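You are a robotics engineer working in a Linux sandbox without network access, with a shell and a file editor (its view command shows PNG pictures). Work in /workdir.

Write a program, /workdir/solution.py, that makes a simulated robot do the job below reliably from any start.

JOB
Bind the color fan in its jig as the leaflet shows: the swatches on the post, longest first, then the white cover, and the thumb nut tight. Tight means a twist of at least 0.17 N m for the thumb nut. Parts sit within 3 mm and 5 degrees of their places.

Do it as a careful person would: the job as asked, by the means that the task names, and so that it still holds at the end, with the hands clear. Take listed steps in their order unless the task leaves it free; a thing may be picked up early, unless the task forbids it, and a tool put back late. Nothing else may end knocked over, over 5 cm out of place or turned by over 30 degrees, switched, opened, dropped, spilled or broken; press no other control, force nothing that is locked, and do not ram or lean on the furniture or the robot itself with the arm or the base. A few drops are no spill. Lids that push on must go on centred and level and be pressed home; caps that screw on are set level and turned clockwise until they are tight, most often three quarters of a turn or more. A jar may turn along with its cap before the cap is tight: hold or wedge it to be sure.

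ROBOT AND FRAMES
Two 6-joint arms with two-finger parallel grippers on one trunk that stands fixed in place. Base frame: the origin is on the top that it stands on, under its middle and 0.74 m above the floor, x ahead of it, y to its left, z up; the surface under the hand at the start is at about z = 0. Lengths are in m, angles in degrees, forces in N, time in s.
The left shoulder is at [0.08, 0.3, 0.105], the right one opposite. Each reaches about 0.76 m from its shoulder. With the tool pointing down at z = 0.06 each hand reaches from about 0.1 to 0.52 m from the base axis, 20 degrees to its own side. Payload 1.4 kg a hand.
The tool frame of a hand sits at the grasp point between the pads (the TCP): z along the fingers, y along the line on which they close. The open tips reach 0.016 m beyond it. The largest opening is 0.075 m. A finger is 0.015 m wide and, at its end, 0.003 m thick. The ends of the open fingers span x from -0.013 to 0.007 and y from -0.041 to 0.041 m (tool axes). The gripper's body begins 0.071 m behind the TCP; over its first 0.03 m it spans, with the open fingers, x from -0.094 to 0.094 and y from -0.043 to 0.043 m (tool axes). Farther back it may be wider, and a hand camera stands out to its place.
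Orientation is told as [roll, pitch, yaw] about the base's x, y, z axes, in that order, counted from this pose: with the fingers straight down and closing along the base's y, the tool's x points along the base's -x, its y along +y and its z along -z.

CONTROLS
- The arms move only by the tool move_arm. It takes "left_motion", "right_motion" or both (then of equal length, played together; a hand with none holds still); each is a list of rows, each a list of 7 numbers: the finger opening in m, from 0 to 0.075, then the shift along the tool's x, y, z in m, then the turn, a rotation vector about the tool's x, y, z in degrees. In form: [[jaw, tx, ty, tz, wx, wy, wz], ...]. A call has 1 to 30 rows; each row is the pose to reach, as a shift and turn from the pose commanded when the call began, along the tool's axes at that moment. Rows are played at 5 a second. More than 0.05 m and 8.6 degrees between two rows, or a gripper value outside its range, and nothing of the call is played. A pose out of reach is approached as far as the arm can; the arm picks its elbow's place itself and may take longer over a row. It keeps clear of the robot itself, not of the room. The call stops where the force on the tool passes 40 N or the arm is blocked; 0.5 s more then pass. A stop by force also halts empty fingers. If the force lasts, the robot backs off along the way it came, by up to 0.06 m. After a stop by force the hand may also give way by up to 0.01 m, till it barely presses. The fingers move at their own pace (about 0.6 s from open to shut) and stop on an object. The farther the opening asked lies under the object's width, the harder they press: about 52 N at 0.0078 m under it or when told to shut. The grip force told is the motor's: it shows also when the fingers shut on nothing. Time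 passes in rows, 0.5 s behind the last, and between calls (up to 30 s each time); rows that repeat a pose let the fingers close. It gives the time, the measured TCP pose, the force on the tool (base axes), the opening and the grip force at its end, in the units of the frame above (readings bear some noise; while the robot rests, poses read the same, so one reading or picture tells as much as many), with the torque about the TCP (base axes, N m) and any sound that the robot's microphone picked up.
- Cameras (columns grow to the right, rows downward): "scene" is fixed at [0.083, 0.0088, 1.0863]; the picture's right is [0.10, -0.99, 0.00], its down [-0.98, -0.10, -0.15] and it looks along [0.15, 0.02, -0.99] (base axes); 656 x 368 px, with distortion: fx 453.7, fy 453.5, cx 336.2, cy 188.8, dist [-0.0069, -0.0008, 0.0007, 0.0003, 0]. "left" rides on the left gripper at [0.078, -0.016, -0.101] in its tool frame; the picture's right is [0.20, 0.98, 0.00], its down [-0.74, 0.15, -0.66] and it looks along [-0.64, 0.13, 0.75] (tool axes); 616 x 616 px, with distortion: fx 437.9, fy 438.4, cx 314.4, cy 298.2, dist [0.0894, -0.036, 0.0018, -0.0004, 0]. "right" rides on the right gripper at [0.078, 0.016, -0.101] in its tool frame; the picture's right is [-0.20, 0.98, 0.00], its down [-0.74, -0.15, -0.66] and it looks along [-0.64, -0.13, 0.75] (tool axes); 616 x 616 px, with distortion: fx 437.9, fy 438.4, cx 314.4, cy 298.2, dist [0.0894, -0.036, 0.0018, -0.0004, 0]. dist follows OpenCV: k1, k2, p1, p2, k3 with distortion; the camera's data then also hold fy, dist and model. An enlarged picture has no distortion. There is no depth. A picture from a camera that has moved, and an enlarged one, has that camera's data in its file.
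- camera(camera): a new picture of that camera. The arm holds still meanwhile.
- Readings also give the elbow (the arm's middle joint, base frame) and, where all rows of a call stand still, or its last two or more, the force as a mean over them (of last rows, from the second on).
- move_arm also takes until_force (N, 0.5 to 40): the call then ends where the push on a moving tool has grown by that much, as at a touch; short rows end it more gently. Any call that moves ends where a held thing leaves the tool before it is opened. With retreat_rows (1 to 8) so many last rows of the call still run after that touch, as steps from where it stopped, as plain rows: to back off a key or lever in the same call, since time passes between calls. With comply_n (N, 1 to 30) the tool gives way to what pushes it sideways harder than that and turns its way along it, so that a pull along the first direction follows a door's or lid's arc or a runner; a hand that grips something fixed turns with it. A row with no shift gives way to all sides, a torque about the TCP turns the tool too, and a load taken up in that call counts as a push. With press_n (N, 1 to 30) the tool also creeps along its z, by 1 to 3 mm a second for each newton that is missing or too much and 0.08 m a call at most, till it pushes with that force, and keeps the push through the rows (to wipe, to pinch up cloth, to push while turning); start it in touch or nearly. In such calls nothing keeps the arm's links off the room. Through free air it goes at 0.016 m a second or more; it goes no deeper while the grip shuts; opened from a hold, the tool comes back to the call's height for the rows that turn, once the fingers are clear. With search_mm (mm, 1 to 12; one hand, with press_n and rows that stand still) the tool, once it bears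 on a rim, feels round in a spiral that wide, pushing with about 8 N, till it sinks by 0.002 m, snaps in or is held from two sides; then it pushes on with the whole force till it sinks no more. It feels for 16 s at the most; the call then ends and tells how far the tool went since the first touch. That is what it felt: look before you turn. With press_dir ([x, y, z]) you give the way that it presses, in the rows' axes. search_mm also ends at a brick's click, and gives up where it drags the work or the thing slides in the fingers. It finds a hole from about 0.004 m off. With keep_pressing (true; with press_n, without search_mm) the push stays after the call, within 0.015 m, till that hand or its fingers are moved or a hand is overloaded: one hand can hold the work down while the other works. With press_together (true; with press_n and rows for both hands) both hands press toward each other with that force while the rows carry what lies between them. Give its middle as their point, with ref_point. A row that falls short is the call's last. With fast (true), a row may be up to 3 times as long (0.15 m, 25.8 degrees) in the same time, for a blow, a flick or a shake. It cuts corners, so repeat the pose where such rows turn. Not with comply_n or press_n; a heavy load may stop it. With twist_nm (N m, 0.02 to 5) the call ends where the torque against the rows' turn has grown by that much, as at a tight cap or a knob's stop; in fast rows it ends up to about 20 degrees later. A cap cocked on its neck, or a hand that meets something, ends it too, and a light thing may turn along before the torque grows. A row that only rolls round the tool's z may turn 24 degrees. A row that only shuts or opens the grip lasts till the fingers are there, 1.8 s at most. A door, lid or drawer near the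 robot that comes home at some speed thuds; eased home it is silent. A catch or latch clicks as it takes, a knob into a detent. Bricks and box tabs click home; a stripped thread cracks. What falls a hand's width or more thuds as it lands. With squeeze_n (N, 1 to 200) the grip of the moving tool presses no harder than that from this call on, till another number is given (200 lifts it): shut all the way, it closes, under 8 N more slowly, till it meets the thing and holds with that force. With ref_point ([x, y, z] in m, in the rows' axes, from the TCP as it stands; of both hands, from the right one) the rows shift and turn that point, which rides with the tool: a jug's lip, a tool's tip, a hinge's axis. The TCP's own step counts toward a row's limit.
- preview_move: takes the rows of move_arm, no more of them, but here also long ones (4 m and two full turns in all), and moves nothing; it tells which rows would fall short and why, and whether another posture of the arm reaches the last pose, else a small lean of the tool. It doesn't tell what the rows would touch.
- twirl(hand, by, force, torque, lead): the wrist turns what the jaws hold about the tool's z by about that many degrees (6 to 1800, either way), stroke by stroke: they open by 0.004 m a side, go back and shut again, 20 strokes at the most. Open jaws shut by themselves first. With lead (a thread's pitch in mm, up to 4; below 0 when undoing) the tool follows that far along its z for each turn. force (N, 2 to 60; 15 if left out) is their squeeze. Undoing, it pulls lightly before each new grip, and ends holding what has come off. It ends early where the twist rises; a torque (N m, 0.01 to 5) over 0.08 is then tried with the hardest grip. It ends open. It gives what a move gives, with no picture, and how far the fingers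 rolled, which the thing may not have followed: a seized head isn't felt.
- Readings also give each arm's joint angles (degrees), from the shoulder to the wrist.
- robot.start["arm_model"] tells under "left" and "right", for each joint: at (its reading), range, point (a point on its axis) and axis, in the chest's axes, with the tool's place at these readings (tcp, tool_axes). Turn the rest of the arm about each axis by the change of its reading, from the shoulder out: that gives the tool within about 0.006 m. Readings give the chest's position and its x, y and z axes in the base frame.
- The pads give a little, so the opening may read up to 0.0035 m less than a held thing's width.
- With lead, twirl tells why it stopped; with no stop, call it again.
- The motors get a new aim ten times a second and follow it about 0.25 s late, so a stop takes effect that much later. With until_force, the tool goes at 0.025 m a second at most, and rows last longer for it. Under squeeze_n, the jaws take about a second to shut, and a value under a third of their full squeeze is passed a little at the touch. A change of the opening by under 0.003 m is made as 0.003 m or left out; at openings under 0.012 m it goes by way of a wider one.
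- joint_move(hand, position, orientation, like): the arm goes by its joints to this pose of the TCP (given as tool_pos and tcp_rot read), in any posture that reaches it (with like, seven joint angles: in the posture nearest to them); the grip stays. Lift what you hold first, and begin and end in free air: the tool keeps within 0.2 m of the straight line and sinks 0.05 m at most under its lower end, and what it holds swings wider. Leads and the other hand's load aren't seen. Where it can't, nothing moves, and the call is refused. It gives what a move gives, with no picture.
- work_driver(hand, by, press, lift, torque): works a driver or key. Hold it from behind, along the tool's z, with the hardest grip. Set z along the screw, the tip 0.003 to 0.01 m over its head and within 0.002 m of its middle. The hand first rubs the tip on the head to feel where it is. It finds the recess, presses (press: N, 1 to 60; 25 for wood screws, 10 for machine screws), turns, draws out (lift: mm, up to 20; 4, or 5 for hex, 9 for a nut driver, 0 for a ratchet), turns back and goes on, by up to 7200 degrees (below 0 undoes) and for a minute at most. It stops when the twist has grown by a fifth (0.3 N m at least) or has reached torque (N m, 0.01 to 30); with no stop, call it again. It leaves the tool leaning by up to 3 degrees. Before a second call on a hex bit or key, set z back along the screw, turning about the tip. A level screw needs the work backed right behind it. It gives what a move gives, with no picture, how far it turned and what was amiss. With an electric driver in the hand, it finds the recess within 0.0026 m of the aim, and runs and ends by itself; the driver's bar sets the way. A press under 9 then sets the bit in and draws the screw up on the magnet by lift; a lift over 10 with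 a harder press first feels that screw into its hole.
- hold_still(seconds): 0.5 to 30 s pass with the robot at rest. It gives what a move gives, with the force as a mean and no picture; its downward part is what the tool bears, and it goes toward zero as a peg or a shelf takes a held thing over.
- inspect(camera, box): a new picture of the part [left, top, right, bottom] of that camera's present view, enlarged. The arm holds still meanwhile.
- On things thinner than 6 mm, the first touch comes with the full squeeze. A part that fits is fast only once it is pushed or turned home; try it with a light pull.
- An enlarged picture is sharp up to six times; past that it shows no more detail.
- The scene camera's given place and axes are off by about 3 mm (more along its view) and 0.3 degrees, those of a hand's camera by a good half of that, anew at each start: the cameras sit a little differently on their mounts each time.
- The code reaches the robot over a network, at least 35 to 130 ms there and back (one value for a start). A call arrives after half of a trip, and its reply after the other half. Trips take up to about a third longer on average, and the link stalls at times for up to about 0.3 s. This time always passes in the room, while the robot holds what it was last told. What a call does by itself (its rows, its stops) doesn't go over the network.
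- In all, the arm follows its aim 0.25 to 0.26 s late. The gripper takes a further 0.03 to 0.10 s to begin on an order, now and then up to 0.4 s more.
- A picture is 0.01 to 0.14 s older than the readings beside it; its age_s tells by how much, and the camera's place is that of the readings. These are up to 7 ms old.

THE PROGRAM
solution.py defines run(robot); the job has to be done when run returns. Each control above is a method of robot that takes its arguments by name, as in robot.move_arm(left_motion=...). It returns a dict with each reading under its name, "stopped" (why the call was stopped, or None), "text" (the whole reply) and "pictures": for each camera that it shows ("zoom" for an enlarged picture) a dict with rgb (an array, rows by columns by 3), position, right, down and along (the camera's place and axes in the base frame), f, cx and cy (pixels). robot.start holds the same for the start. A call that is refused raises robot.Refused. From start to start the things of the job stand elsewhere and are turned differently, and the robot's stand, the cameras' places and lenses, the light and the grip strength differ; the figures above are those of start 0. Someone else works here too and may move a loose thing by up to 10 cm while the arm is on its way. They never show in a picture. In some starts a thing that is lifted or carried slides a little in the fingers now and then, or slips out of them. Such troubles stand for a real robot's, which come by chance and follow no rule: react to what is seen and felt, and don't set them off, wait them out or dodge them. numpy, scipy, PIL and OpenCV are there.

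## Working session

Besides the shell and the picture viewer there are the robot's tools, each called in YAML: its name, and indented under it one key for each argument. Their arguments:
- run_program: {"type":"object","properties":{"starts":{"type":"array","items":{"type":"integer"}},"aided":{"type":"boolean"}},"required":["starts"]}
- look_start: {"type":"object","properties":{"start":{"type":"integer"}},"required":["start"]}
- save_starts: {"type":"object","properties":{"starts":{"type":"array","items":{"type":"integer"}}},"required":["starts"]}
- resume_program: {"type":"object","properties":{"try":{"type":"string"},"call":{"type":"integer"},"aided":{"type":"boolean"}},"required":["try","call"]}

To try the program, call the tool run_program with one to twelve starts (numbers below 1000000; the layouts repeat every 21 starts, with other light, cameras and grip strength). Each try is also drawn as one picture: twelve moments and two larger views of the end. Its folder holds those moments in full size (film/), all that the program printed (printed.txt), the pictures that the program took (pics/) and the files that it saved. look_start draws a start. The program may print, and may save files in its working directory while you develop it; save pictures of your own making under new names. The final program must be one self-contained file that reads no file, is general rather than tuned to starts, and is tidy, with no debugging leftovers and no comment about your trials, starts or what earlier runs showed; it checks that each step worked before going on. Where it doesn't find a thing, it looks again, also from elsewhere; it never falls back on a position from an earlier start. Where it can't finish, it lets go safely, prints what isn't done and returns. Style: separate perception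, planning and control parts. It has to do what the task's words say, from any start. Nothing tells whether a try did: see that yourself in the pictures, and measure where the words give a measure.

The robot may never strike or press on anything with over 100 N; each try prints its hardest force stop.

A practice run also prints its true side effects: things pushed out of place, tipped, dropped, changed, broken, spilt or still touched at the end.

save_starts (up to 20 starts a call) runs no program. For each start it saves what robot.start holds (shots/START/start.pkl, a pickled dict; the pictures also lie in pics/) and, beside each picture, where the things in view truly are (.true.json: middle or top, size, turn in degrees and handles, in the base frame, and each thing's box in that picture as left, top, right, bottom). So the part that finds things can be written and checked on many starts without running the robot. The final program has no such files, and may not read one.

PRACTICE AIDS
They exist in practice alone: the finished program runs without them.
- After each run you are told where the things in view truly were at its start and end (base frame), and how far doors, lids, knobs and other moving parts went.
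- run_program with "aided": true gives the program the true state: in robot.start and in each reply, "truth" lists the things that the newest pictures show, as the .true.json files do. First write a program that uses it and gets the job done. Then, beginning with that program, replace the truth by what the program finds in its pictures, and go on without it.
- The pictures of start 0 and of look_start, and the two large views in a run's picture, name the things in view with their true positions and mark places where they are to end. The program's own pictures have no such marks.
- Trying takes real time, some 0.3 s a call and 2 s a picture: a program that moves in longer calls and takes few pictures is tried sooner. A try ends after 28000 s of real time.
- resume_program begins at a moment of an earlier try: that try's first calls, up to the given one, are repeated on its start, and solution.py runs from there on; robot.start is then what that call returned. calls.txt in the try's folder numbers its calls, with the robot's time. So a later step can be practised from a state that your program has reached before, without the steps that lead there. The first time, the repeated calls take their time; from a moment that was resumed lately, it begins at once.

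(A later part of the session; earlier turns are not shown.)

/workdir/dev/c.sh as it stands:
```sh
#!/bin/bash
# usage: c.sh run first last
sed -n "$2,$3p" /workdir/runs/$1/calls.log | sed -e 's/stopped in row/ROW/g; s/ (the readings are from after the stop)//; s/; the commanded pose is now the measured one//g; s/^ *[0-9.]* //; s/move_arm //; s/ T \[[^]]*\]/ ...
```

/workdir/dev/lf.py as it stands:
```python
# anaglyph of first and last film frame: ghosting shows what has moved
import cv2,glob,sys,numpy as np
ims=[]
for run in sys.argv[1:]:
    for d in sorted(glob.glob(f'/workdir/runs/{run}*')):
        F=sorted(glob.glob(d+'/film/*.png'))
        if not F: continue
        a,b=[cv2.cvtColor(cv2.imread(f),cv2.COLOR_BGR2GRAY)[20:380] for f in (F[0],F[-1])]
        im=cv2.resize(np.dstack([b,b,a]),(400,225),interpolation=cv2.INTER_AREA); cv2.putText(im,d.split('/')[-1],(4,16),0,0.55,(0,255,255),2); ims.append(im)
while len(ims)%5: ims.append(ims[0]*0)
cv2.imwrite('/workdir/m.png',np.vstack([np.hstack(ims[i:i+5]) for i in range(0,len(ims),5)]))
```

run_program:
  starts: [226,247,268,252,236,242,243,248,246,234,235,238]

```text
start 226: the program ran to its end; ended at 662 s after 440 calls; force stops 0; side effects: none; picture: runs/047_start226/film.png
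truly, at the start (base frame, m): red swatch middle [0.251, -0.411, 0.014], turned -102.0 degrees; orange swatch middle [0.452, 0.134, 0.014], turned -85.0 degrees; yellow swatch middle [0.317, 0.121, 0.014], turned -85.0 degrees; green swatch middle [0.317, -0.425, 0.014], turned -102.0 degrees; blue swatch middle [0.385, 0.128, 0.014], turned -85.0 degrees; fan front cover middle [0.184, -0.396, 0.014], turned -102.0 degrees; thumb nut middle [0.175, -0.147, 0.008], turned -32.0 degrees; drying rest middle [0.251, -0.411, 0.006], turned -102.0 degrees; drying rest middle [0.385, 0.128, 0.006], turned -85.0 degrees; fan back cover middle [0.268, -0.15, 0.028], turned -90.0 degrees; fan leaflet middle [0.496, -0.189, 0.133], turned -94.0 degrees
truly, at the end (base frame, m): red swatch middle [0.268, -0.144, 0.016], turned -90.0 degrees; orange swatch middle [0.268, -0.136, 0.02], turned -90.0 degrees; yellow swatch middle [0.268, -0.129, 0.024], turned -90.0 degrees; green swatch middle [0.268, -0.122, 0.028], turned -90.0 degrees; blue swatch middle [0.268, -0.115, 0.032], turned -90.0 degrees; fan front cover middle [0.268, -0.108, 0.036], turned -90.0 degrees; thumb nut middle [0.268, -0.075, 0.045], turned -118.0 degrees; drying rest middle [0.251, -0.411, 0.006], turned -102.0 degrees; fan back cover middle [0.268, -0.15, 0.028], turned -90.0 degrees
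 SEATED True thumb nut [ -0.39   0.03  -1.34 |  0.20 -0.35 -0.14] p147 0.90 br 18/18 ho 19/24 si 58/63 t=652
The fan is bound and its nut is tight.
real time 1205

start 247: the program ran to its end; ended at 660 s after 413 calls; force stops 0; side effects: none; picture: runs/047_start247/film.png
truly, at the start (base frame, m): red swatch middle [0.251, -0.411, 0.014], turned -102.0 degrees; orange swatch middle [0.452, 0.134, 0.014], turned -85.0 degrees; yellow swatch middle [0.317, 0.121, 0.014], turned -85.0 degrees; green swatch middle [0.317, -0.425, 0.014], turned -102.0 degrees; blue swatch middle [0.385, 0.128, 0.014], turned -85.0 degrees; fan front cover middle [0.184, -0.396, 0.014], turned -102.0 degrees; thumb nut middle [0.175, -0.147, 0.008], turned -32.0 degrees; drying rest middle [0.251, -0.411, 0.006], turned -102.0 degrees; drying rest middle [0.385, 0.128, 0.006], turned -85.0 degrees; fan back cover middle [0.268, -0.15, 0.028], turned -90.0 degrees; fan leaflet middle [0.496, -0.189, 0.133], turned -94.0 degrees
truly, at the end (base frame, m): red swatch middle [0.268, -0.143, 0.016], turned -90.0 degrees; orange swatch middle [0.268, -0.136, 0.02], turned -90.0 degrees; yellow swatch middle [0.268, -0.129, 0.024], turned -90.0 degrees; green swatch middle [0.268, -0.122, 0.028], turned -90.0 degrees; blue swatch middle [0.268, -0.115, 0.032], turned -90.0 degrees; fan front cover middle [0.268, -0.108, 0.036], turned -90.0 degrees; thumb nut middle [0.268, -0.075, 0.045], turned 23.0 degrees; drying rest middle [0.251, -0.411, 0.006], turned -102.0 degrees; fan back cover middle [0.268, -0.15, 0.028], turned -90.0 degrees
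 SEATED True thumb nut [ -0.37   0.16  -0.99 |  0.28 -0.10 -0.05] p131 0.93 br 17/17 ho 20/24 si 60/63 t=650
The fan is bound and its nut is tight.
real time 1243

start 268: the program ran to its end; ended at 626 s after 405 calls; force stops 0; side effects: none; picture: runs/047_start268/film.png
truly, at the start (base frame, m): red swatch middle [0.251, -0.411, 0.014], turned -102.0 degrees; orange swatch middle [0.452, 0.134, 0.014], turned -85.0 degrees; yellow swatch middle [0.317, 0.121, 0.014], turned -85.0 degrees; green swatch middle [0.317, -0.425, 0.014], turned -102.0 degrees; blue swatch middle [0.385, 0.128, 0.014], turned -85.0 degrees; fan front cover middle [0.184, -0.396, 0.014], turned -102.0 degrees; thumb nut middle [0.175, -0.147, 0.008], turned -32.0 degrees; drying rest middle [0.251, -0.411, 0.006], turned -102.0 degrees; drying rest middle [0.385, 0.128, 0.006], turned -85.0 degrees; fan back cover middle [0.268, -0.15, 0.028], turned -90.0 degrees; fan leaflet middle [0.496, -0.189, 0.133], turned -94.0 degrees
truly, at the end (base frame, m): red swatch middle [0.268, -0.143, 0.016], turned -90.0 degrees; orange swatch middle [0.268, -0.136, 0.02], turned -90.0 degrees; yellow swatch middle [0.268, -0.129, 0.024], turned -90.0 degrees; green swatch middle [0.268, -0.122, 0.028], turned -90.0 degrees; blue swatch middle [0.268, -0.115, 0.032], turned -90.0 degrees; fan front cover middle [0.267, -0.108, 0.036], turned -90.0 degrees; thumb nut middle [0.268, -0.075, 0.045], turned 31.0 degrees; drying rest middle [0.251, -0.411, 0.006], turned -102.0 degrees; fan back cover middle [0.268, -0.15, 0.028], turned -90.0 degrees
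 SEATED True thumb nut [ -0.03  -0.50  -1.14 |  0.38 -0.59 -0.02] p128 0.87 br 19/19 ho 13/24 si 60/63 t=617
The fan is bound and its nut is tight.
real time 1116

start 252: the program ran to its end; ended at 580 s after 400 calls; force stops 0; side effects: none; picture: runs/047_start252/film.png
truly, at the start (base frame, m): red swatch middle [0.441, -0.379, 0.014], turned -95.0 degrees; orange swatch middle [0.342, 0.127, 0.014], turned -81.0 degrees; yellow swatch middle [0.207, 0.106, 0.014], turned -81.0 degrees; green swatch middle [0.509, -0.385, 0.014], turned -95.0 degrees; blue swatch middle [0.274, 0.116, 0.014], turned -81.0 degrees; fan front cover middle [0.374, -0.373, 0.014], turned -95.0 degrees; thumb nut middle [0.456, -0.057, 0.008], turned 171.0 degrees; drying rest middle [0.441, -0.379, 0.006], turned -95.0 degrees; fan back cover middle [0.318, -0.1, 0.028], turned -90.0 degrees; drying rest middle [0.274, 0.116, 0.006], turned -81.0 degrees; fan leaflet middle [0.602, -0.032, 0.133], turned -93.0 degrees
truly, at the end (base frame, m): red swatch middle [0.318, -0.093, 0.016], turned -90.0 degrees; orange swatch middle [0.318, -0.086, 0.02], turned -90.0 degrees; yellow swatch middle [0.319, -0.079, 0.024], turned -90.0 degrees; green swatch middle [0.318, -0.072, 0.028], turned -90.0 degrees; blue swatch middle [0.318, -0.065, 0.032], turned -90.0 degrees; fan front cover middle [0.318, -0.058, 0.036], turned -90.0 degrees; thumb nut middle [0.318, -0.025, 0.045], turned 0.0 degrees; drying rest middle [0.442, -0.379, 0.006], turned -95.0 degrees; drying rest middle [0.274, 0.116, 0.006], turned -81.0 degrees
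 SEATED True thumb nut [ -0.00   0.28  -0.89 |  0.22 -0.12  0.09] p129 0.93 br 18/18 ho 20/24 si 60/63 t=570
The fan is bound and its nut is tight.
real time 1130

start 236: the program ran to its end; ended at 643 s after 419 calls; force stops 0; side effects: none; picture: runs/047_start236/film.png
truly, at the start (base frame, m): red swatch middle [0.549, -0.39, 0.014], turned -75.0 degrees; orange swatch middle [0.21, 0.087, 0.014], turned -17.0 degrees; yellow swatch middle [0.17, -0.043, 0.014], turned -17.0 degrees; green swatch middle [0.615, -0.372, 0.014], turned -75.0 degrees; blue swatch middle [0.19, 0.022, 0.014], turned -17.0 degrees; fan front cover middle [0.484, -0.407, 0.014], turned -75.0 degrees; thumb nut middle [0.709, -0.21, 0.008], turned 130.0 degrees; fan leaflet middle [0.558, 0.007, 0.133], turned -41.0 degrees; drying rest middle [0.19, 0.022, 0.006], turned -17.0 degrees; drying rest middle [0.549, -0.39, 0.006], turned -75.0 degrees; fan back cover middle [0.402, -0.164, 0.028], turned -45.0 degrees
truly, at the end (base frame, m): red swatch middle [0.396, -0.159, 0.016], turned -45.0 degrees; orange swatch middle [0.391, -0.154, 0.02], turned -45.0 degrees; yellow swatch middle [0.386, -0.149, 0.024], turned -45.0 degrees; green swatch middle [0.381, -0.144, 0.028], turned -45.0 degrees; blue swatch middle [0.376, -0.139, 0.032], turned -45.0 degrees; fan front cover middle [0.371, -0.134, 0.036], turned -45.0 degrees; thumb nut middle [0.348, -0.111, 0.045], turned -165.0 degrees
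 SEATED True thumb nut [ -0.64  -0.24  -0.60 |  0.35 -0.39 -0.14] p128 0.95 br 19/19 ho 22/24 si 60/63 t=633
The fan is bound and its nut is tight.
real time 1224

start 242: the program ran to its end; ended at 565 s after 407 calls; force stops 0; side effects: none; picture: runs/047_start242/film.png
truly, at the start (base frame, m): red swatch middle [0.578, -0.51, 0.014], turned -77.0 degrees; orange swatch middle [0.299, -0.032, 0.014], turned -69.0 degrees; yellow swatch middle [0.172, -0.081, 0.014], turned -69.0 degrees; green swatch middle [0.644, -0.495, 0.014], turned -77.0 degrees; blue swatch middle [0.236, -0.057, 0.014], turned -69.0 degrees; fan front cover middle [0.511, -0.525, 0.014], turned -77.0 degrees; thumb nut middle [0.429, -0.07, 0.008], turned -70.0 degrees; drying rest middle [0.236, -0.057, 0.006], turned -69.0 degrees; drying rest middle [0.578, -0.51, 0.006], turned -77.0 degrees; fan leaflet middle [0.665, -0.05, 0.133], turned -34.0 degrees
truly, at the end (base frame, m): red swatch middle [0.467, -0.23, 0.016], turned -45.0 degrees; orange swatch middle [0.462, -0.225, 0.02], turned -46.0 degrees; yellow swatch middle [0.457, -0.22, 0.024], turned -45.0 degrees; green swatch middle [0.452, -0.215, 0.028], turned -46.0 degrees; blue swatch middle [0.447, -0.21, 0.032], turned -46.0 degrees; fan front cover middle [0.442, -0.205, 0.036], turned -45.0 degrees; thumb nut middle [0.419, -0.181, 0.045], turned 90.0 degrees
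 SEATED True thumb nut [ -0.40   0.20  -0.55 |  0.11 -0.27 -0.08] p131 0.93 br 18/18 ho 22/24 si 58/63 t=555
The fan is bound and its nut is tight.
real time 1064

start 243: the program ran to its end; ended at 647 s after 433 calls; force stops 0; side effects: none; picture: runs/047_start243/film.png
truly, at the start (base frame, m): red swatch middle [0.247, -0.358, 0.014], turned -81.0 degrees; orange swatch middle [0.324, 0.136, 0.014], turned -82.0 degrees; yellow swatch middle [0.189, 0.117, 0.014], turned -82.0 degrees; green swatch middle [0.314, -0.348, 0.014], turned -81.0 degrees; blue swatch middle [0.256, 0.127, 0.014], turned -82.0 degrees; fan front cover middle [0.18, -0.368, 0.014], turned -81.0 degrees; thumb nut middle [0.386, 0.018, 0.008], turned -57.0 degrees; drying rest middle [0.247, -0.358, 0.006], turned -81.0 degrees; fan leaflet middle [0.563, -0.118, 0.133], turned -89.0 degrees; drying rest middle [0.256, 0.127, 0.006], turned -82.0 degrees; fan back cover middle [0.268, -0.1, 0.028], turned -90.0 degrees
truly, at the end (base frame, m): red swatch middle [0.268, -0.092, 0.016], turned -90.0 degrees; orange swatch middle [0.268, -0.085, 0.02], turned -90.0 degrees; yellow swatch middle [0.268, -0.078, 0.024], turned -90.0 degrees; green swatch middle [0.268, -0.071, 0.028], turned -90.0 degrees; blue swatch middle [0.268, -0.064, 0.032], turned -90.0 degrees; fan front cover middle [0.268, -0.057, 0.036], turned -91.0 degrees; thumb nut middle [0.268, -0.025, 0.045], turned 100.0 degrees; drying rest middle [0.247, -0.358, 0.006], turned -81.0 degrees; drying rest middle [0.256, 0.127, 0.006], turned -82.0 degrees
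 SEATED True thumb nut [ -0.72   0.38  -0.61 |  0.12 -0.59 -0.02] p138 0.94 br 18/18 ho 21/24 si 60/63 t=639
The fan is bound and its nut is tight.
real time 1165

start 248: the program ran to its end; ended at 617 s after 403 calls; force stops 0; side effects: none; picture: runs/047_start248/film.png
truly, at the start (base frame, m): red swatch middle [0.323, -0.363, 0.014], turned -84.0 degrees; orange swatch middle [0.465, 0.118, 0.014], turned -123.0 degrees; yellow swatch middle [0.35, 0.191, 0.014], turned -123.0 degrees; green swatch middle [0.39, -0.355, 0.014], turned -84.0 degrees; blue swatch middle [0.407, 0.154, 0.014], turned -123.0 degrees; fan front cover middle [0.255, -0.37, 0.014], turned -84.0 degrees; thumb nut middle [0.393, -0.246, 0.008], turned -73.0 degrees; drying rest middle [0.323, -0.363, 0.006], turned -84.0 degrees; drying rest middle [0.407, 0.154, 0.006], turned -123.0 degrees; fan leaflet middle [0.571, -0.214, 0.133], turned -82.0 degrees; fan back cover middle [0.318, -0.1, 0.028], turned -90.0 degrees
truly, at the end (base frame, m): red swatch middle [0.318, -0.093, 0.016], turned -90.0 degrees; orange swatch middle [0.318, -0.086, 0.02], turned -90.0 degrees; yellow swatch middle [0.318, -0.079, 0.024], turned -90.0 degrees; green swatch middle [0.318, -0.072, 0.028], turned -90.0 degrees; blue swatch middle [0.318, -0.065, 0.032], turned -90.0 degrees; fan front cover middle [0.318, -0.058, 0.036], turned -89.0 degrees; thumb nut middle [0.318, -0.025, 0.045], turned 5.0 degrees; drying rest middle [0.323, -0.363, 0.006], turned -84.0 degrees
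 SEATED True thumb nut [  0.24   0.31  -0.41 |  0.14 -0.30  0.23] p126 0.93 br 18/18 ho 21/24 si 59/63 t=607
The fan is bound and its nut is tight.
real time 1113

start 246: the program ran to its end; ended at 661 s after 403 calls; force stops 0; side effects: none; picture: runs/047_start246/film.png
truly, at the start (base frame, m): red swatch middle [0.24, -0.419, 0.014], turned -96.0 degrees; orange swatch middle [0.311, 0.089, 0.014], turned -85.0 degrees; yellow swatch middle [0.176, 0.078, 0.014], turned -85.0 degrees; green swatch middle [0.308, -0.426, 0.014], turned -96.0 degrees; blue swatch middle [0.243, 0.084, 0.014], turned -85.0 degrees; fan front cover middle [0.172, -0.413, 0.014], turned -96.0 degrees; thumb nut middle [0.42, -0.126, 0.008], turned -72.0 degrees; drying rest middle [0.24, -0.419, 0.006], turned -96.0 degrees; drying rest middle [0.243, 0.084, 0.006], turned -85.0 degrees; fan back cover middle [0.318, -0.15, 0.028], turned -90.0 degrees
truly, at the end (base frame, m): red swatch middle [0.318, -0.143, 0.016], turned -91.0 degrees; orange swatch middle [0.318, -0.136, 0.02], turned -90.0 degrees; yellow swatch middle [0.318, -0.129, 0.024], turned -90.0 degrees; green swatch middle [0.318, -0.122, 0.028], turned -90.0 degrees; blue swatch middle [0.318, -0.115, 0.032], turned -90.0 degrees; fan front cover middle [0.318, -0.108, 0.036], turned -90.0 degrees; thumb nut middle [0.318, -0.075, 0.045], turned -93.0 degrees; drying rest middle [0.24, -0.419, 0.006], turned -96.0 degrees; fan back cover middle [0.318, -0.15, 0.028], turned -90.0 degrees
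 SEATED True thumb nut [ -0.02   0.51  -0.31 |  0.01 -0.13  0.18] p126 0.92 br 18/18 ho 21/24 si 58/63 t=651
The fan is bound and its nut is tight.
real time 1203

start 234: the program ran to its end; ended at 537 s after 388 calls; force stops 0; side effects: none; picture: runs/047_start234/film.png
truly, at the start (base frame, m): red swatch middle [0.368, -0.379, 0.014], turned -115.0 degrees; orange swatch middle [0.288, 0.171, 0.014], turned -82.0 degrees; yellow swatch middle [0.153, 0.152, 0.014], turned -82.0 degrees; green swatch middle [0.43, -0.408, 0.014], turned -115.0 degrees; blue swatch middle [0.221, 0.162, 0.014], turned -82.0 degrees; fan front cover middle [0.307, -0.35, 0.014], turned -115.0 degrees; thumb nut middle [0.117, -0.472, 0.008], turned -3.0 degrees; drying rest middle [0.368, -0.379, 0.006], turned -115.0 degrees; drying rest middle [0.221, 0.162, 0.006], turned -82.0 degrees; fan back cover middle [0.268, -0.1, 0.028], turned -90.0 degrees; fan leaflet middle [0.548, 0.012, 0.133], turned -77.0 degrees
truly, at the end (base frame, m): red swatch middle [0.268, -0.093, 0.016], turned -91.0 degrees; orange swatch middle [0.268, -0.086, 0.02], turned -90.0 degrees; yellow swatch middle [0.268, -0.079, 0.024], turned -90.0 degrees; green swatch middle [0.268, -0.072, 0.028], turned -90.0 degrees; blue swatch middle [0.268, -0.065, 0.032], turned -90.0 degrees; fan front cover middle [0.268, -0.058, 0.036], turned -90.0 degrees; thumb nut middle [0.268, -0.025, 0.045], turned -172.0 degrees; drying rest middle [0.368, -0.379, 0.006], turned -115.0 degrees; drying rest middle [0.221, 0.162, 0.006], turned -82.0 degrees
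 SEATED True thumb nut [ -0.07   0.31  -0.75 |  0.24 -0.16 -0.23] p124 0.90 br 18/18 ho 17/24 si 59/63 t=527
The fan is bound and its nut is tight.
real time 1010

start 235: the program ran to its end; ended at 673 s after 417 calls; force stops 0; side effects: none; picture: runs/047_start235/film.png
truly, at the start (base frame, m): red swatch middle [0.296, -0.379, 0.014], turned -92.0 degrees; yellow swatch middle [0.101, 0.099, 0.014], turned -60.0 degrees; green swatch middle [0.364, -0.382, 0.014], turned -92.0 degrees; blue swatch middle [0.16, 0.132, 0.014], turned -60.0 degrees; fan front cover middle [0.228, -0.377, 0.014], turned -92.0 degrees; thumb nut middle [0.115, -0.146, 0.008], turned -82.0 degrees; drying rest middle [0.296, -0.379, 0.006], turned -92.0 degrees; fan back cover middle [0.268, -0.1, 0.028], turned -90.0 degrees; fan leaflet middle [0.562, -0.035, 0.133], turned -103.0 degrees; drying rest middle [0.16, 0.132, 0.006], turned -60.0 degrees
truly, at the end (base frame, m): red swatch middle [0.268, -0.093, 0.016], turned -90.0 degrees; orange swatch middle [0.268, -0.086, 0.02], turned -90.0 degrees; yellow swatch middle [0.268, -0.079, 0.024], turned -90.0 degrees; green swatch middle [0.268, -0.072, 0.028], turned -90.0 degrees; blue swatch middle [0.269, -0.065, 0.032], turned -90.0 degrees; fan front cover middle [0.268, -0.058, 0.036], turned -90.0 degrees; thumb nut middle [0.268, -0.025, 0.045], turned 2.0 degrees; drying rest middle [0.296, -0.379, 0.006], turned -92.0 degrees; drying rest middle [0.16, 0.132, 0.006], turned -60.0 degrees
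 SEATED True thumb nut [ -0.05   0.22  -1.05 |  0.29 -0.36 -0.08] p127 0.93 br 18/18 ho 20/24 si 60/63 t=662
The fan is bound and its nut is tight.
real time 1239

start 238: the program ran to its end; ended at 1568 s after 704 calls; force stops 0; side effects: none; picture: runs/047_start238/film.png
truly, at the start (base frame, m): red swatch middle [0.371, -0.387, 0.014], turned -115.0 degrees; orange swatch middle [0.374, 0.151, 0.014], turned -115.0 degrees; yellow swatch middle [0.25, 0.208, 0.014], turned -115.0 degrees; green swatch middle [0.433, -0.416, 0.014], turned -115.0 degrees; blue swatch middle [0.312, 0.18, 0.014], turned -115.0 degrees; fan front cover middle [0.31, -0.358, 0.014], turned -115.0 degrees; thumb nut middle [0.236, 0.029, 0.008], turned 109.0 degrees; drying rest middle [0.371, -0.387, 0.006], turned -115.0 degrees; drying rest middle [0.312, 0.18, 0.006], turned -115.0 degrees; fan back cover middle [0.318, -0.1, 0.028], turned -90.0 degrees; fan leaflet middle [0.574, -0.023, 0.133], turned -80.0 degrees
truly, at the end (base frame, m): red swatch middle [0.318, -0.094, 0.016], turned -90.0 degrees; orange swatch middle [0.391, 0.097, 0.01], turned -131.0 degrees; yellow swatch middle [0.249, 0.209, 0.014], turned -114.0 degrees; green swatch middle [0.433, -0.416, 0.014], turned -115.0 degrees; blue swatch middle [0.311, 0.181, 0.014], turned -114.0 degrees; fan front cover middle [0.31, -0.358, 0.014], turned -115.0 degrees; thumb nut middle [0.236, 0.029, 0.008], turned 109.0 degrees; drying rest middle [0.371, -0.387, 0.006], turned -115.0 degrees; drying rest middle [0.311, 0.181, 0.006], turned -114.0 degrees
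Giving up: the orange swatch is not found within reach.
Not done: orange swatch, yellow swatch, green swatch, blue swatch, white cover, thumb nut.
real time 1626
```

```bash
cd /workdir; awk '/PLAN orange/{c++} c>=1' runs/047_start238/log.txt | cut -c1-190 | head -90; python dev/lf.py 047
```

```text
#42 PLAN orange swatch left x15 h0 p10 r0 d2.5 
 jig p11 1.00 en 101/101 pi 27/27 po 27/27 si 148/148[  6.34   5.70  -0.66 | -3.11 -1.62  2.53] | 0.90 en 101/101 pi 4/27 po 19/25 si 148/148[156.14  12.42   3.32 |  2.53 -4.64 -177.40]
 calibrated left p11 1.00 en 101/101 pi 27/27 po 27/27 si 148/148 [  6.34   5.70  -0.66 | -3.11 -1.62  2.53]
 locate p12 (389 214 10.9 y-114.6 l0.9) 0.99 en 40/42 ho 24/24 si 152/152
 follow (389 212 11.2 y-114.7 l0.4) tips [12.4  0.3 21.5] p13 0.99 en 40/42 ho 24/24 si 152/152
 follow (389 212 11.1 y-114.6 l0.6) tips [15.3 -0.4  6.1] p14 1.00 br 13/13 en 41/42 ho 24/24 si 152/152
 follow (389 213 11.0 y-114.7 l0.6) tips [16.4 -0.1 -1.6] p15 1.00 br 13/13 en 41/42 ho 24/24 si 152/152
 held [ 15.37  -0.05  11.30 depth 2.9 p17 0.99 br 14/14 en 20/21 ho 24/24 si 27/27
Trouble: stopped in row 7 (left hand): the held thing left the tool; the commanded pose is now the measured one.
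#63 PLAN orange swatch right x35 h-180 p10 r0 d-0.0 
 locate p18 (414 163 7.4 y-114.7 l22.3) 0.99 br 3/4 en 31/31 si 129/129
Trouble: the orange swatch has to be taken in another way.
#69 PLAN orange swatch right x35 h-171 p40 r-11 d5.7 (410 0 0.0 y-90.0 l0.0)
 locate p19 (413 162 9.6 y-114.7 l23.7) 1.00 en 13/13 ho 13/13 si 97/97
 follow (411 163 7.8 y-114.6 l23.7) tips [37.6 -6.  28.3] p20 0.97 en 19/21 ho 22/24 si 123/124
 follow (410 164 8.0 y-114.4 l23.5) tips [33.8 -3.5 11.3] p21 0.98 en 18/21 ho 23/24 si 135/135
 follow (410 164 7.6 y-114.4 l23.5) tips [33.5 -1.   3.4] p22 0.96 en 17/21 ho 22/24 si 139/140
 follow (411 164 7.5 y-114.5 l23.5) tips [33.6 -1.   3.3] p23 0.97 en 18/21 ho 23/24 si 138/140
 follow (410 164 7.3 y-114.5 l23.5) tips [33.5 -1.   3.3] p24 0.97 en 18/21 ho 23/24 si 139/140
 follow (411 165 7.1 y-114.5 l23.3) tips [34.7 -1.1  3.4] p25 0.97 br 1/1 en 18/21 ho 23/24 si 141/142
 held [-24.08  -0.02  40.84 depth 1.2 p27 0.51 en 19/19 ho 4/24 si 26/54
Trouble: stopped in row 4 (right hand): the held thing left the tool; the commanded pose is now the measured one.
#91 PLAN orange swatch left x45 h0 p20 r0 d-0.0 
 locate p28 (418 150 4.7 y-130.7 l25.9) 0.99 br 23/24 en 21/21 ho 24/24 si 120/120
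Trouble: the orange swatch has to be taken in another way.
#96 PLAN orange swatch None
 false lead orange swatch [379. 103.   8.]
Trouble: the orange swatch lies where no hand can take it.
overview 5 pics jig (309 -19 0.0 y-90.0 l0.0) leaflet (468 -36 0.0 y9.9 l0.0) yellow(268 260 12.0 y-115.0 l0.0) green(444 -367 12.0 y-115.0 l0.0) blue(320 224 12.0 y-115.0 l0.0) white(318 -3
#128 searched orange swatch jig (309 -19 0.0 y-90.0 l0.0) yellow(271 268 12.0 y-115.0 l0.0) green(444 -367 12.0 y-115.0 l0.0) blue(324 232 12.0 y-114.0 l0.0) white(318 -325 12.0 y-115.0 l0.0
#128 PLAN orange swatch right x50 h-180 p20 r0 d2.5 
 locate p40 (430 168 1.6 y-130.8 l0.3) 0.99 en 3/4 si 97/97
Trouble: the orange swatch has to be taken in another way.
#130 PLAN orange swatch right x35 h-180 p30 r0 d-0.0 
 locate p41 (434 172 -5.2 y-130.8 l8.6) 0.98 en 4/4 si 79/81
Trouble: the orange swatch has to be taken in another way.
#132 PLAN orange swatch None
 false lead orange swatch [395. 126.  -3.]
Trouble: the orange swatch lies where no hand can take it.
overview 5 pics jig (309 -19 0.0 y-90.0 l0.0) leaflet (468 -36 0.0 y9.9 l0.0) yellow(271 268 12.0 y-115.0 l0.0) green(444 -367 12.0 y-115.0 l0.0) blue(324 232 12.0 y-114.0 l0.0) white(318 -3
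overview 5 pics jig (309 -19 0.0 y-90.0 l0.0) leaflet (468 -36 0.0 y9.9 l0.0) yellow(224 162 12.0 y67.0 l0.0) green(445 -367 12.0 y-115.0 l0.0) blue(324 229 12.0 y-114.0 l0.0) white(318 -325
#279 searched orange swatch jig (309 -19 0.0 y-90.0 l0.0) yellow(265 266 12.0 y-115.0 l0.0) green(445 -367 12.0 y-115.0 l0.0) blue(325 235 12.0 y-114.0 l0.0) white(318 -325 12.0 y-115.0 l0.0
#279 PLAN orange swatch right x35 h-180 p30 r0 d2.5 
 locate p103 (353 80 -1.5 y49.3 l2.3) 0.96 en 4/5 si 89/92
Trouble: the orange swatch has to be taken in another way.
#281 PLAN orange swatch left x0 h0 p10 r0 d-0.0 
 locate p104 (421 152 5.3 y-130.6 l24.3) 0.99 en 20/21 si 125/125
Trouble: the orange swatch has to be taken in another way.
#285 PLAN orange swatch None
 false lead orange swatch [382. 105.   8.]
Trouble: the orange swatch lies where no hand can take it.
overview 5 pics jig (309 -19 0.0 y-90.0 l0.0) leaflet (468 -36 0.0 y9.9 l0.0) yellow(265 266 12.0 y-115.0 l0.0) green(444 -367 12.0 y-115.0 l0.0) blue(318 223 12.0 y-114.0 l0.0) white(318 -3
#316 searched orange swatch jig (309 -19 0.0 y-90.0 l0.0) yellow(271 267 12.0 y-115.0 l0.0) green(444 -367 12.0 y-115.0 l0.0) blue(324 234 12.0 y-114.0 l0.0) white(318 -325 12.0 y-115.0 l0.0
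#316 PLAN orange swatch right x50 h-180 p20 r0 d2.5 
 locate p116 (430 168 1.1 y-130.8 l0.9) 0.98 en 3/4 si 99/100
Trouble: the orange swatch has to be taken in another way.
#318 PLAN orange swatch left x40 h0 p20 r0 d-0.0 
 locate p117 (417 150 5.2 y-130.6 l26.4) 1.00 br 11/11 en 31/31 ho 24/24 si 145/145
Trouble: the orange swatch has to be taken in another way.
#323 PLAN orange swatch None
 false lead orange swatch [378. 104.   8.]
Trouble: the orange swatch lies where no hand can take it.
overview 5 pics jig (309 -19 0.0 y-90.0 l0.0) leaflet (468 -36 0.0 y9.9 l0.0) yellow(271 267 12.0 y-115.0 l0.0) green(444 -367 12.0 y-115.0 l0.0) blue(318 223 12.0 y-116.0 l0.0) white(318 -3
#355 searched orange swatch jig (309 -19 0.0 y-90.0 l0.0) yellow(270 271 12.0 y-115.0 l0.0) green(444 -367 12.0 y-115.0 l0.0) blue(325 235 12.0 y-114.0 l0.0) white(318 -325 12.0 y-115.0 l0.0
#355 PLAN orange swatch right x50 h-180 p20 r0 d2.5 
 locate p129 None
 false lead orange swatch [384.  88.  14.]
Trouble: the orange swatch is not where it was seen.
overview 5 pics jig (309 -19 0.0 y-90.0 l0.0) leaflet (468 -36 0.0 y9.9 l0.0) yellow(270 271 12.0 y-115.0 l0.0) green(444 -367 12.0 y-115.0 l0.0) blue(325 235 12.0 y-114.0 l0.0) white(318 -3
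overview 5 pics jig (309 -19 0.0 y-90.0 l0.0) leaflet (468 -36 0.0 y9.9 l0.0) yellow(223 163 12.0 y67.0 l0.0) green(444 -367 12.0 y-115.0 l0.0) blue(324 230 12.0 y-114.0 l0.0) white(318 -325
#504 searched orange swatch jig (309 -19 0.0 y-90.0 l0.0) yellow(266 267 12.0 y-115.0 l0.0) green(444 -367 12.0 y-115.0 l0.0) blue(324 236 12.0 y-114.0 l0.0) white(318 -325 12.0 y-115.0 l0.0
#504 PLAN orange swatch right x35 h-180 p30 r0 d2.5 
 locate p191 (353 80 -1.7 y49.3 l3.0) 0.96 en 4/5 si 89/92
Trouble: the orange swatch has to be taken in another way.
#506 PLAN orange swatch left x0 h0 p20 r0 d-0.0 
 locate p192 (421 153 7.5 y-130.5 l25.8) 1.00 br 15/15 en 21/21 si 117/117
Trouble: the orange swatch has to be taken in another way.
#510 PLAN orange swatch right x35 h-171 p40 r-11 d5.7 (410 -30 0.0 y-90.0 l0.0)
 locate p193 (351 76 2.4 y49.2 l17.0) 1.00 en 6/6 si 98/98
Trouble: the orange swatch has to be taken in another way.
#514 PLAN orange swatch None
 false lead orange swatch [391. 122.   4.]
Trouble: the orange swatch lies where no hand can take it.
overview 5 pics jig (309 -19 0.0 y-90.0 l0.0) leaflet (468 -36 0.0 y9.9 l0.0) yellow(266 267 12.0 y-115.0 l0.0) green(444 -367 12.0 y-115.0 l0.0) blue(319 225 12.0 y-114.0 l0.0) white(318 -3
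#542 searched orange swatch jig (309 -19 0.0 y-90.0 l0.0) yellow(273 283 12.0 y-112.0 l0.0) green(444 -367 12.0 y-115.0 l0.0) blue(328 235 12.0 y-114.0 l0.0) white(318 -325 12.0 y-115.0 l0.0
#542 PLAN orange swatch left x35 h0 p-10 r0 d2.5 (170 0 0.0 y-90.0 l0.0)
 locate p203 (420 151 7.5 y-130.7 l26.0) 0.99 en 25/25 ho 22/24 si 141/141
Trouble: the orange swatch has to be taken in another way.
#547 PLAN orange swatch None
 false lead orange swatch [381. 105.   9.]
```

View /workdir/m.png

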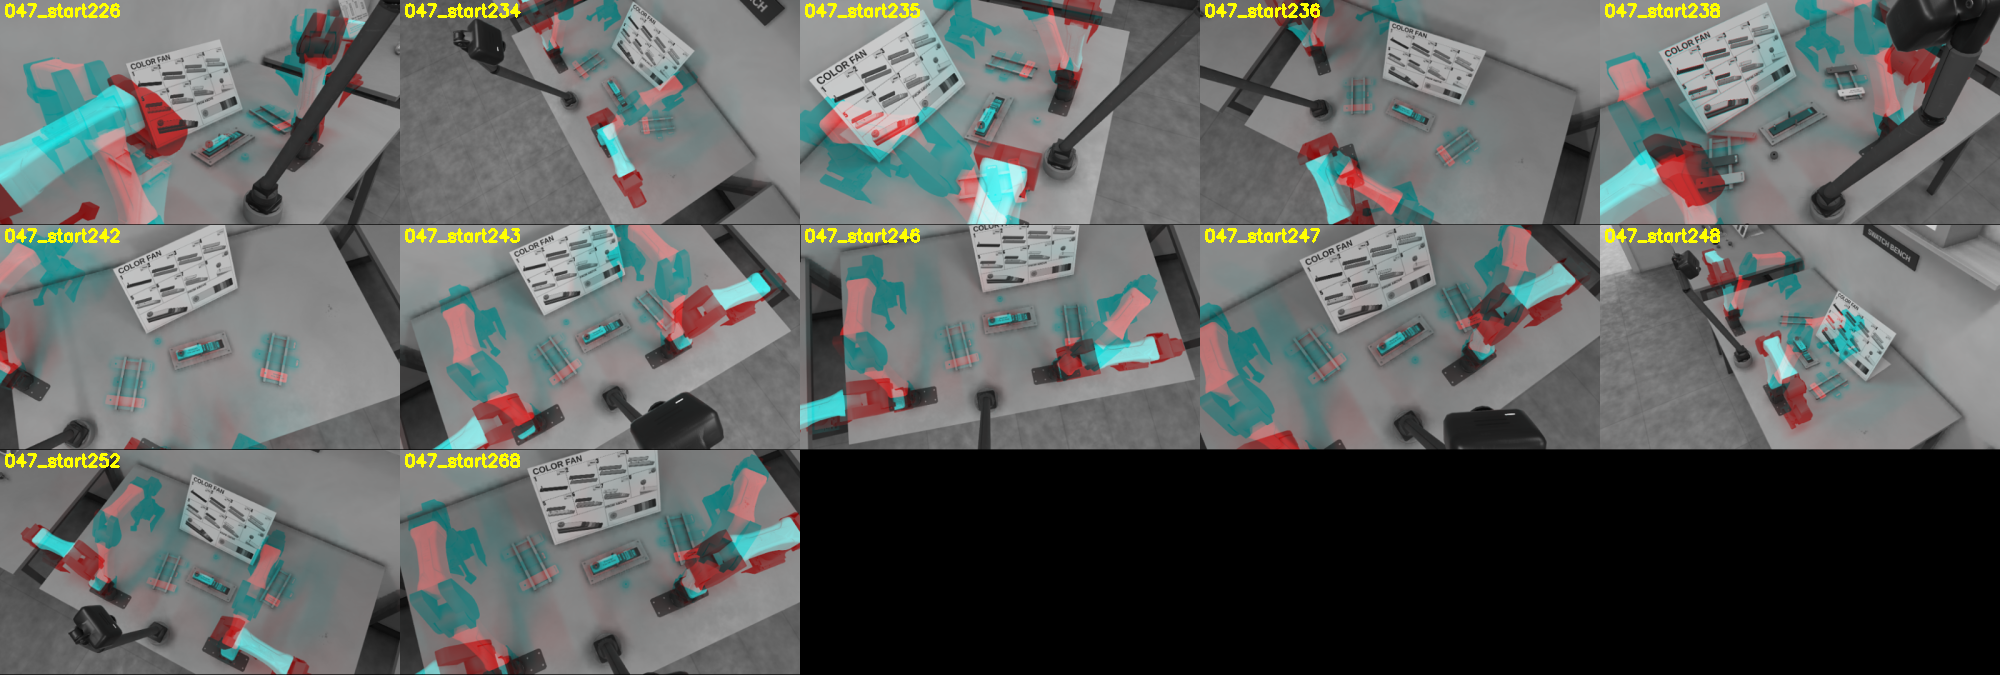

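```bash
cd /workdir; dev/c.sh 047_start238 56 96 200; python - <<'E'
import cv2,numpy as np
r='runs/047_start238/'
hs=[cv2.resize(cv2.imread(r+f'p{n}.png'),(450,450)) for n in (18,20,25,26,27,28,117,203)]
cv2.imwrite('m.png',np.vstack([np.hstack(hs[:4]),np.hstack(hs[4:])]))
E
```

```text
56 camera {'camera': 'left'}
57 87.2 l 3x jaw 0 [0.0, 0.0, 0.0] [0.0, 0.0, 0.0]  -> [390.3, 196.8, 23.4] [-2.1, -12.8, -111.1] F [-1.3, 0.0, 0.5] q [18.4, 21.4, 101.2, 60.1, 77.3, -93.2] 33.0 55.3  
58 88.5 l 4x jaw 0 [-4.0, -0.1, -13.7] [0.2, -0.5, -0.2]  -> [389.3, 197.1, 33.3] [-2.7, -13.0, -110.9] F [1.9, -0.5, -0.3] q [18.3, 21.1, 99.3, 62.9, 77.2, -93.3] 33.0 55.6  
59 90.4 l 6x jaw 0 [-12.4, -2.6, -51.6] [0.1, -0.1, -0.0]  -> [390.3, 196.7, 85.6] [-2.7, -12.9, -110.9] F [-0.2, 0.1, -1.1] q [18.3, 19.2, 89.8, 74.3, 77.2, -93.3] 33.0 54.7  
60 camera {'camera': 'left'}
61 inspect {'camera': 'left', 'box': [216, 129, 426, 339]}
62 93.2 l 11x jaw 0 [-235.4, 15.7, 51.0] [-4.3, 0.7, -23.3]  -> [370.4, 70.3, 108.0] [-1.0, -12.0, -98.4] F [-0.7, 0.6, 0.0] q [37.4, 25.6, 75.9, 73.5, 79.0, -60.6] 0.0 38.8 ROW 7 (left hand): the hel
63 94.8 l 3x jaw 50 [0.0, 0.0, 0.0] [0.0, 0.0, 0.0]  -> [370.5, 70.5, 108.0] [-1.0, -12.1, -98.3] F [-0.2, -0.5, -0.3] q [37.4, 25.6, 75.9, 73.5, 79.0, -60.6] 50.4 0.1  
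64 101.8 l 30x jaw 50 [347.1, -368.0, -99.3] [21.1, 2.5, 170.2]  -> [60.7, 479.7, 138.0] [0.2, -1.8, 90.1] F [0.7, -2.3, -1.1] q [-89.7, -12.1, 112.1, 78.2, 90.2, 0.4] 50.4 0.0  
65 102.5 l 1x jaw 50 [0.0, 0.0, 0.0] [0.0, 0.0, 0.0]  -> [60.9, 479.7, 138.1] [0.2, -1.8, 90.0] F [0.9, -1.1, -0.2] q [-89.6, -12.2, 112.1, 78.2, 90.2, 0.4] 50.4 0.0  
66 103.9 r 3x jaw 50 [0.0, 0.0, 0.0] [0.0, 0.0, 0.0]  -> [60.6, -480.3, 139.0] [0.3, -2.3, -89.9] F [0.3, -0.8, -0.3] q [-90.1, -12.5, 112.1, 78.1, 89.7, -0.1] 49.9 0.1  
67 110.6 r 30x jaw 50 [412.3, 345.9, 11.7] [-15.5, -2.1, -146.3]  -> [404.3, -69.0, 114.5] [0.3, -9.9, 57.0] F [3.1, 0.9, 0.7] q [34.5, 33.9, 62.0, 75.1, 86.0, -22.2] 49.9 0.0  
68 112.0 r 4x jaw 50 [-61.6, 92.4, 33.5] [-2.8, -1.5, -18.3]  -> [363.6, 37.3, 92.2] [-0.4, -11.5, 75.6] F [-6.5, -8.4, -2.3] q [48.7, 42.8, 52.4, 74.4, 85.2, -26.4] 49.9 0.1  
69 camera {'camera': 'right'}
70 119.5 r 7x jaw 50 [-61.8, -17.5, 14.3] [-2.3, -29.4, 25.6]  -> [396.4, 94.9, 86.5] [15.7, -37.4, 44.3] F [-0.8, 0.1, -1.8] q [44.7, 31.7, 79.0, 31.8, 74.6, 0.3] 49.9 0.0  
71 camera {'camera': 'right'}
72 121.9 r 6x jaw 50 [4.3, -1.1, 42.3] [-1.0, -0.3, 1.5]  -> [406.7, 114.1, 54.9] [17.9, -37.6, 41.7] F [-2.2, -2.5, 0.5] q [45.0, 37.4, 77.7, 26.5, 74.2, 2.8] 49.9 0.1  
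73 camera {'camera': 'right'}
74 124.1 r 7x jaw 50 [11.4, -0.2, 16.3] [-0.3, 0.5, -0.5]  -> [403.7, 120.3, 38.5] [17.9, -37.8, 42.3] F [-5.8, -5.1, 1.4] q [45.7, 38.8, 79.3, 23.3, 74.2, 2.9] 49.9 0.0  
75 camera {'camera': 'right'}
76 125.7 r 4x jaw 50 [7.4, -2.1, 7.6] [-0.0, 0.5, -0.3]  -> [403.3, 121.0, 30.0] [17.8, -37.6, 42.7] F [0.4, -1.2, 2.0] q [45.8, 39.5, 80.0, 22.2, 74.2, 2.6] 49.9 0.1  
77 camera {'camera': 'right'}
78 126.7 r 1x jaw 50 [2.3, -0.8, 1.2] [0.1, 0.3, -0.1]  -> [403.4, 120.7, 29.8] [17.6, -37.5, 43.0] F [-0.8, -2.4, 2.0] q [45.8, 39.6, 79.7, 22.5, 74.1, 2.3] 49.9 0.2  
79 camera {'camera': 'right'}
80 127.6 r 1x jaw 50 [2.3, -0.8, 1.2] [0.1, 0.1, 0.1]  -> [403.2, 120.9, 29.7] [17.6, -37.5, 42.9] F [0.6, 0.0, 3.6] q [45.8, 39.6, 79.9, 22.3, 74.1, 2.4] 49.9 0.0  
81 camera {'camera': 'right'}
82 128.6 r 1x jaw 50 [2.3, -0.8, 1.2] [0.1, 0.2, 0.1]  -> [403.1, 120.8, 29.6] [17.6, -37.7, 42.9] F [1.4, 1.0, 4.6] q [45.8, 39.4, 80.3, 21.9, 74.1, 2.4] 49.9 0.0  
83 camera {'camera': 'right'}
84 129.6 r 1x jaw 50 [1.6, -0.7, 1.9] [0.2, 0.4, 0.1]  -> [403.1, 120.6, 29.6] [17.6, -37.7, 43.0] F [-0.9, -1.3, 4.7] q [45.8, 39.4, 80.3, 21.9, 74.2, 2.4] 49.9 0.1  
85 131.0 r 3x jaw 0 [0.0, 0.0, 0.0] [0.0, 0.0, 0.0]  -> [404.4, 122.2, 29.3] [17.5, -38.1, 42.9] F [1.2, -0.2, 3.2] q [45.9, 39.6, 80.2, 21.4, 74.3, 2.4] 32.5 54.6  
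86 133.6 r 9x jaw 0 [-25.0, 6.5, -21.8] [-0.2, -2.5, -0.1]  -> [404.6, 120.7, 41.8] [17.5, -37.8, 42.4] F [1.1, 0.8, -0.3] q [45.8, 38.7, 78.6, 24.1, 74.6, 2.8] 32.5 54.5  
87 135.2 r 5x jaw 0 [-29.6, 11.9, -37.3] [0.0, 0.0, -0.0]  -> [404.9, 120.2, 90.7] [17.6, -37.9, 42.4] F [0.0, 0.7, -1.3] q [45.7, 36.8, 70.6, 33.9, 74.5, 2.8] 32.5 54.1  
88 camera {'camera': 'right'}
89 inspect {'camera': 'right', 'box': [219, 155, 429, 365]}
90 137.3 r 13x jaw 0 [89.8, -100.3, -100.6] [4.3, 2.3, -38.5]  -> [404.6, 118.4, 160.2] [18.3, -45.5, 41.7] F [-0.9, -0.3, 0.6] q [45.6, 29.5, 70.0, 34.2, 74.5, 2.9] 0.0 39.5 ROW 4 (right hand): the h
91 138.8 r 3x jaw 50 [0.0, 0.0, 0.0] [0.0, 0.0, 0.0]  -> [404.9, 118.2, 157.4] [18.2, -45.2, 41.8] F [0.4, 0.9, 1.0] q [45.6, 29.7, 70.2, 34.1, 74.5, 2.8] 49.4 0.0  
92 145.8 r 30x jaw 50 [337.3, -107.3, -443.6] [61.2, 8.2, 72.5]  -> [184.3, -403.9, 192.7] [-0.1, -22.0, -39.8] F [0.9, 0.2, 1.0] q [-39.8, -31.5, 111.4, 78.1, 90.1, 0.0] 49.4 0.1  
93 148.4 r 10x jaw 50 [60.5, -138.7, 32.9] [10.4, 18.7, 49.1]  -> [59.5, -480.9, 139.7] [-0.3, -2.3, -89.8] F [-0.1, -0.5, -0.2] q [-89.9, -12.3, 111.7, 78.2, 90.3, -0.1] 49.4 0.0  
94 155.3 l 30x jaw 50 [177.7, -224.7, -7.8] [-3.3, 3.5, -175.3]  -> [285.0, 303.3, 139.3] [1.8, -0.4, -94.5] F [-4.1, 0.7, -4.1] q [10.2, -11.9, 111.9, 78.1, 89.8, -84.3] 50.4 0.1  
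95 158.0 l 10x jaw 50 [-153.2, 140.3, 57.2] [7.1, -22.5, 18.0]  -> [414.7, 138.8, 89.3] [-1.7, -22.6, -112.7] F [-8.4, 2.6, -3.7] q [21.0, 28.4, 76.2, 77.9, 67.5, -92.5] 50.4 0.1  
96 camera {'camera': 'left'}
```

View /workdir/m.png

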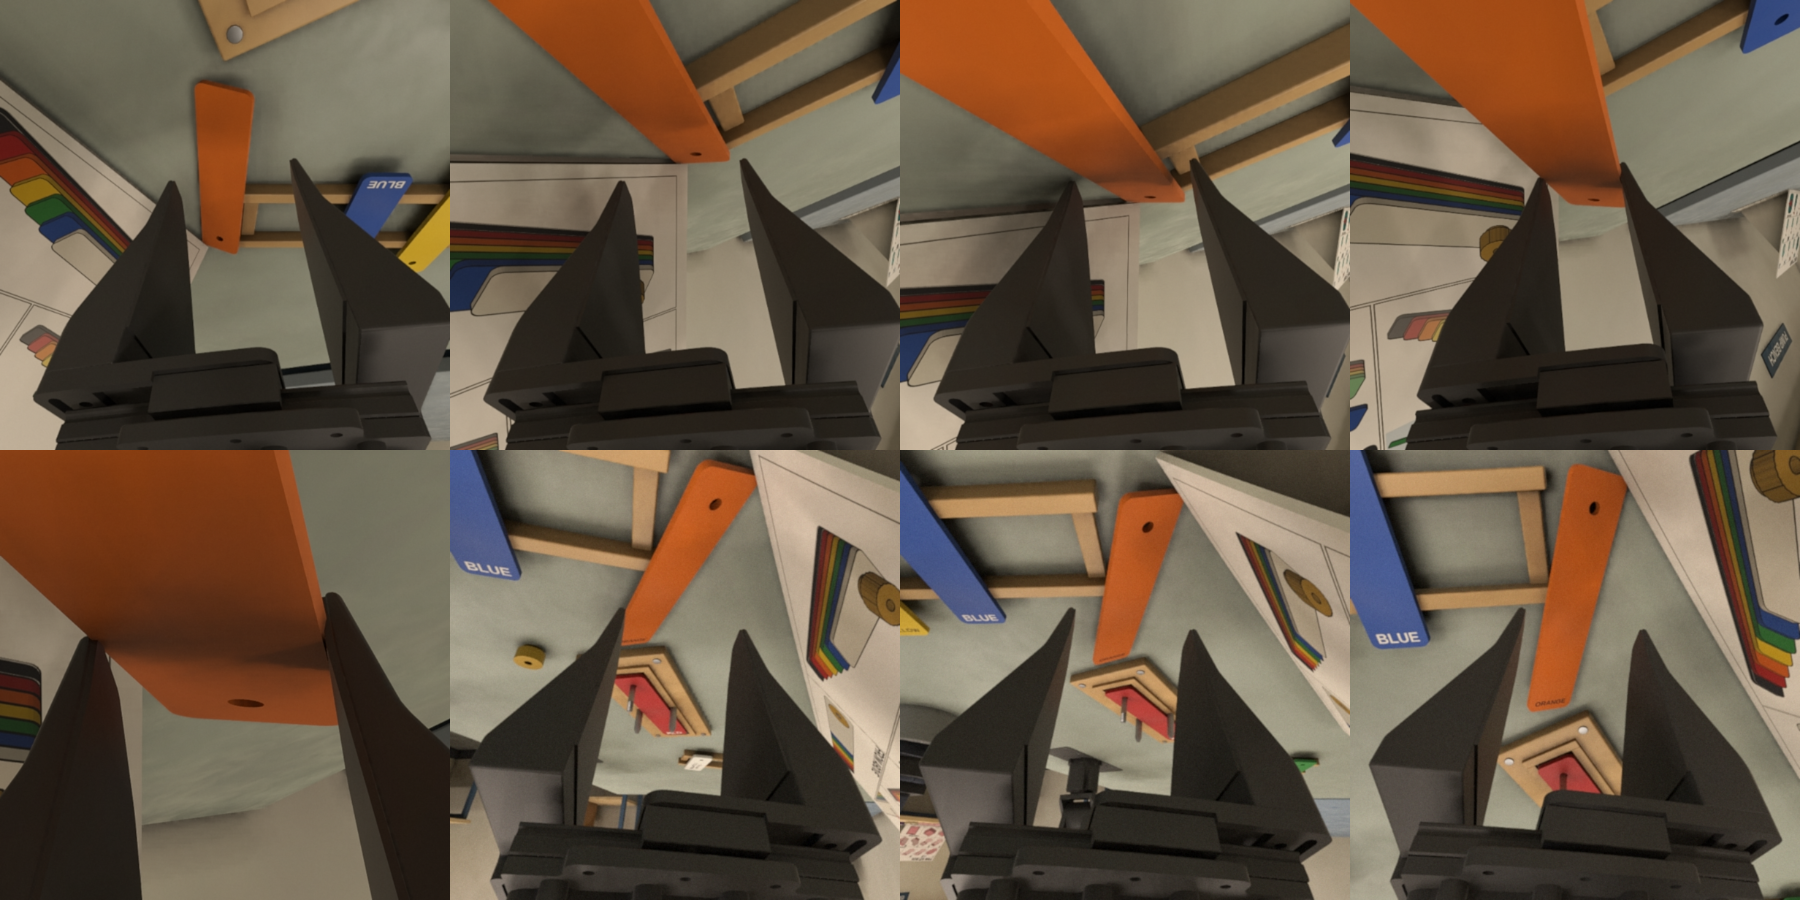

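save_starts:
  starts: [238]

```text
shots/238: start.pkl, pics/000_scene.true.json, pics/000_right.true.json, pics/000_left.true.json
```

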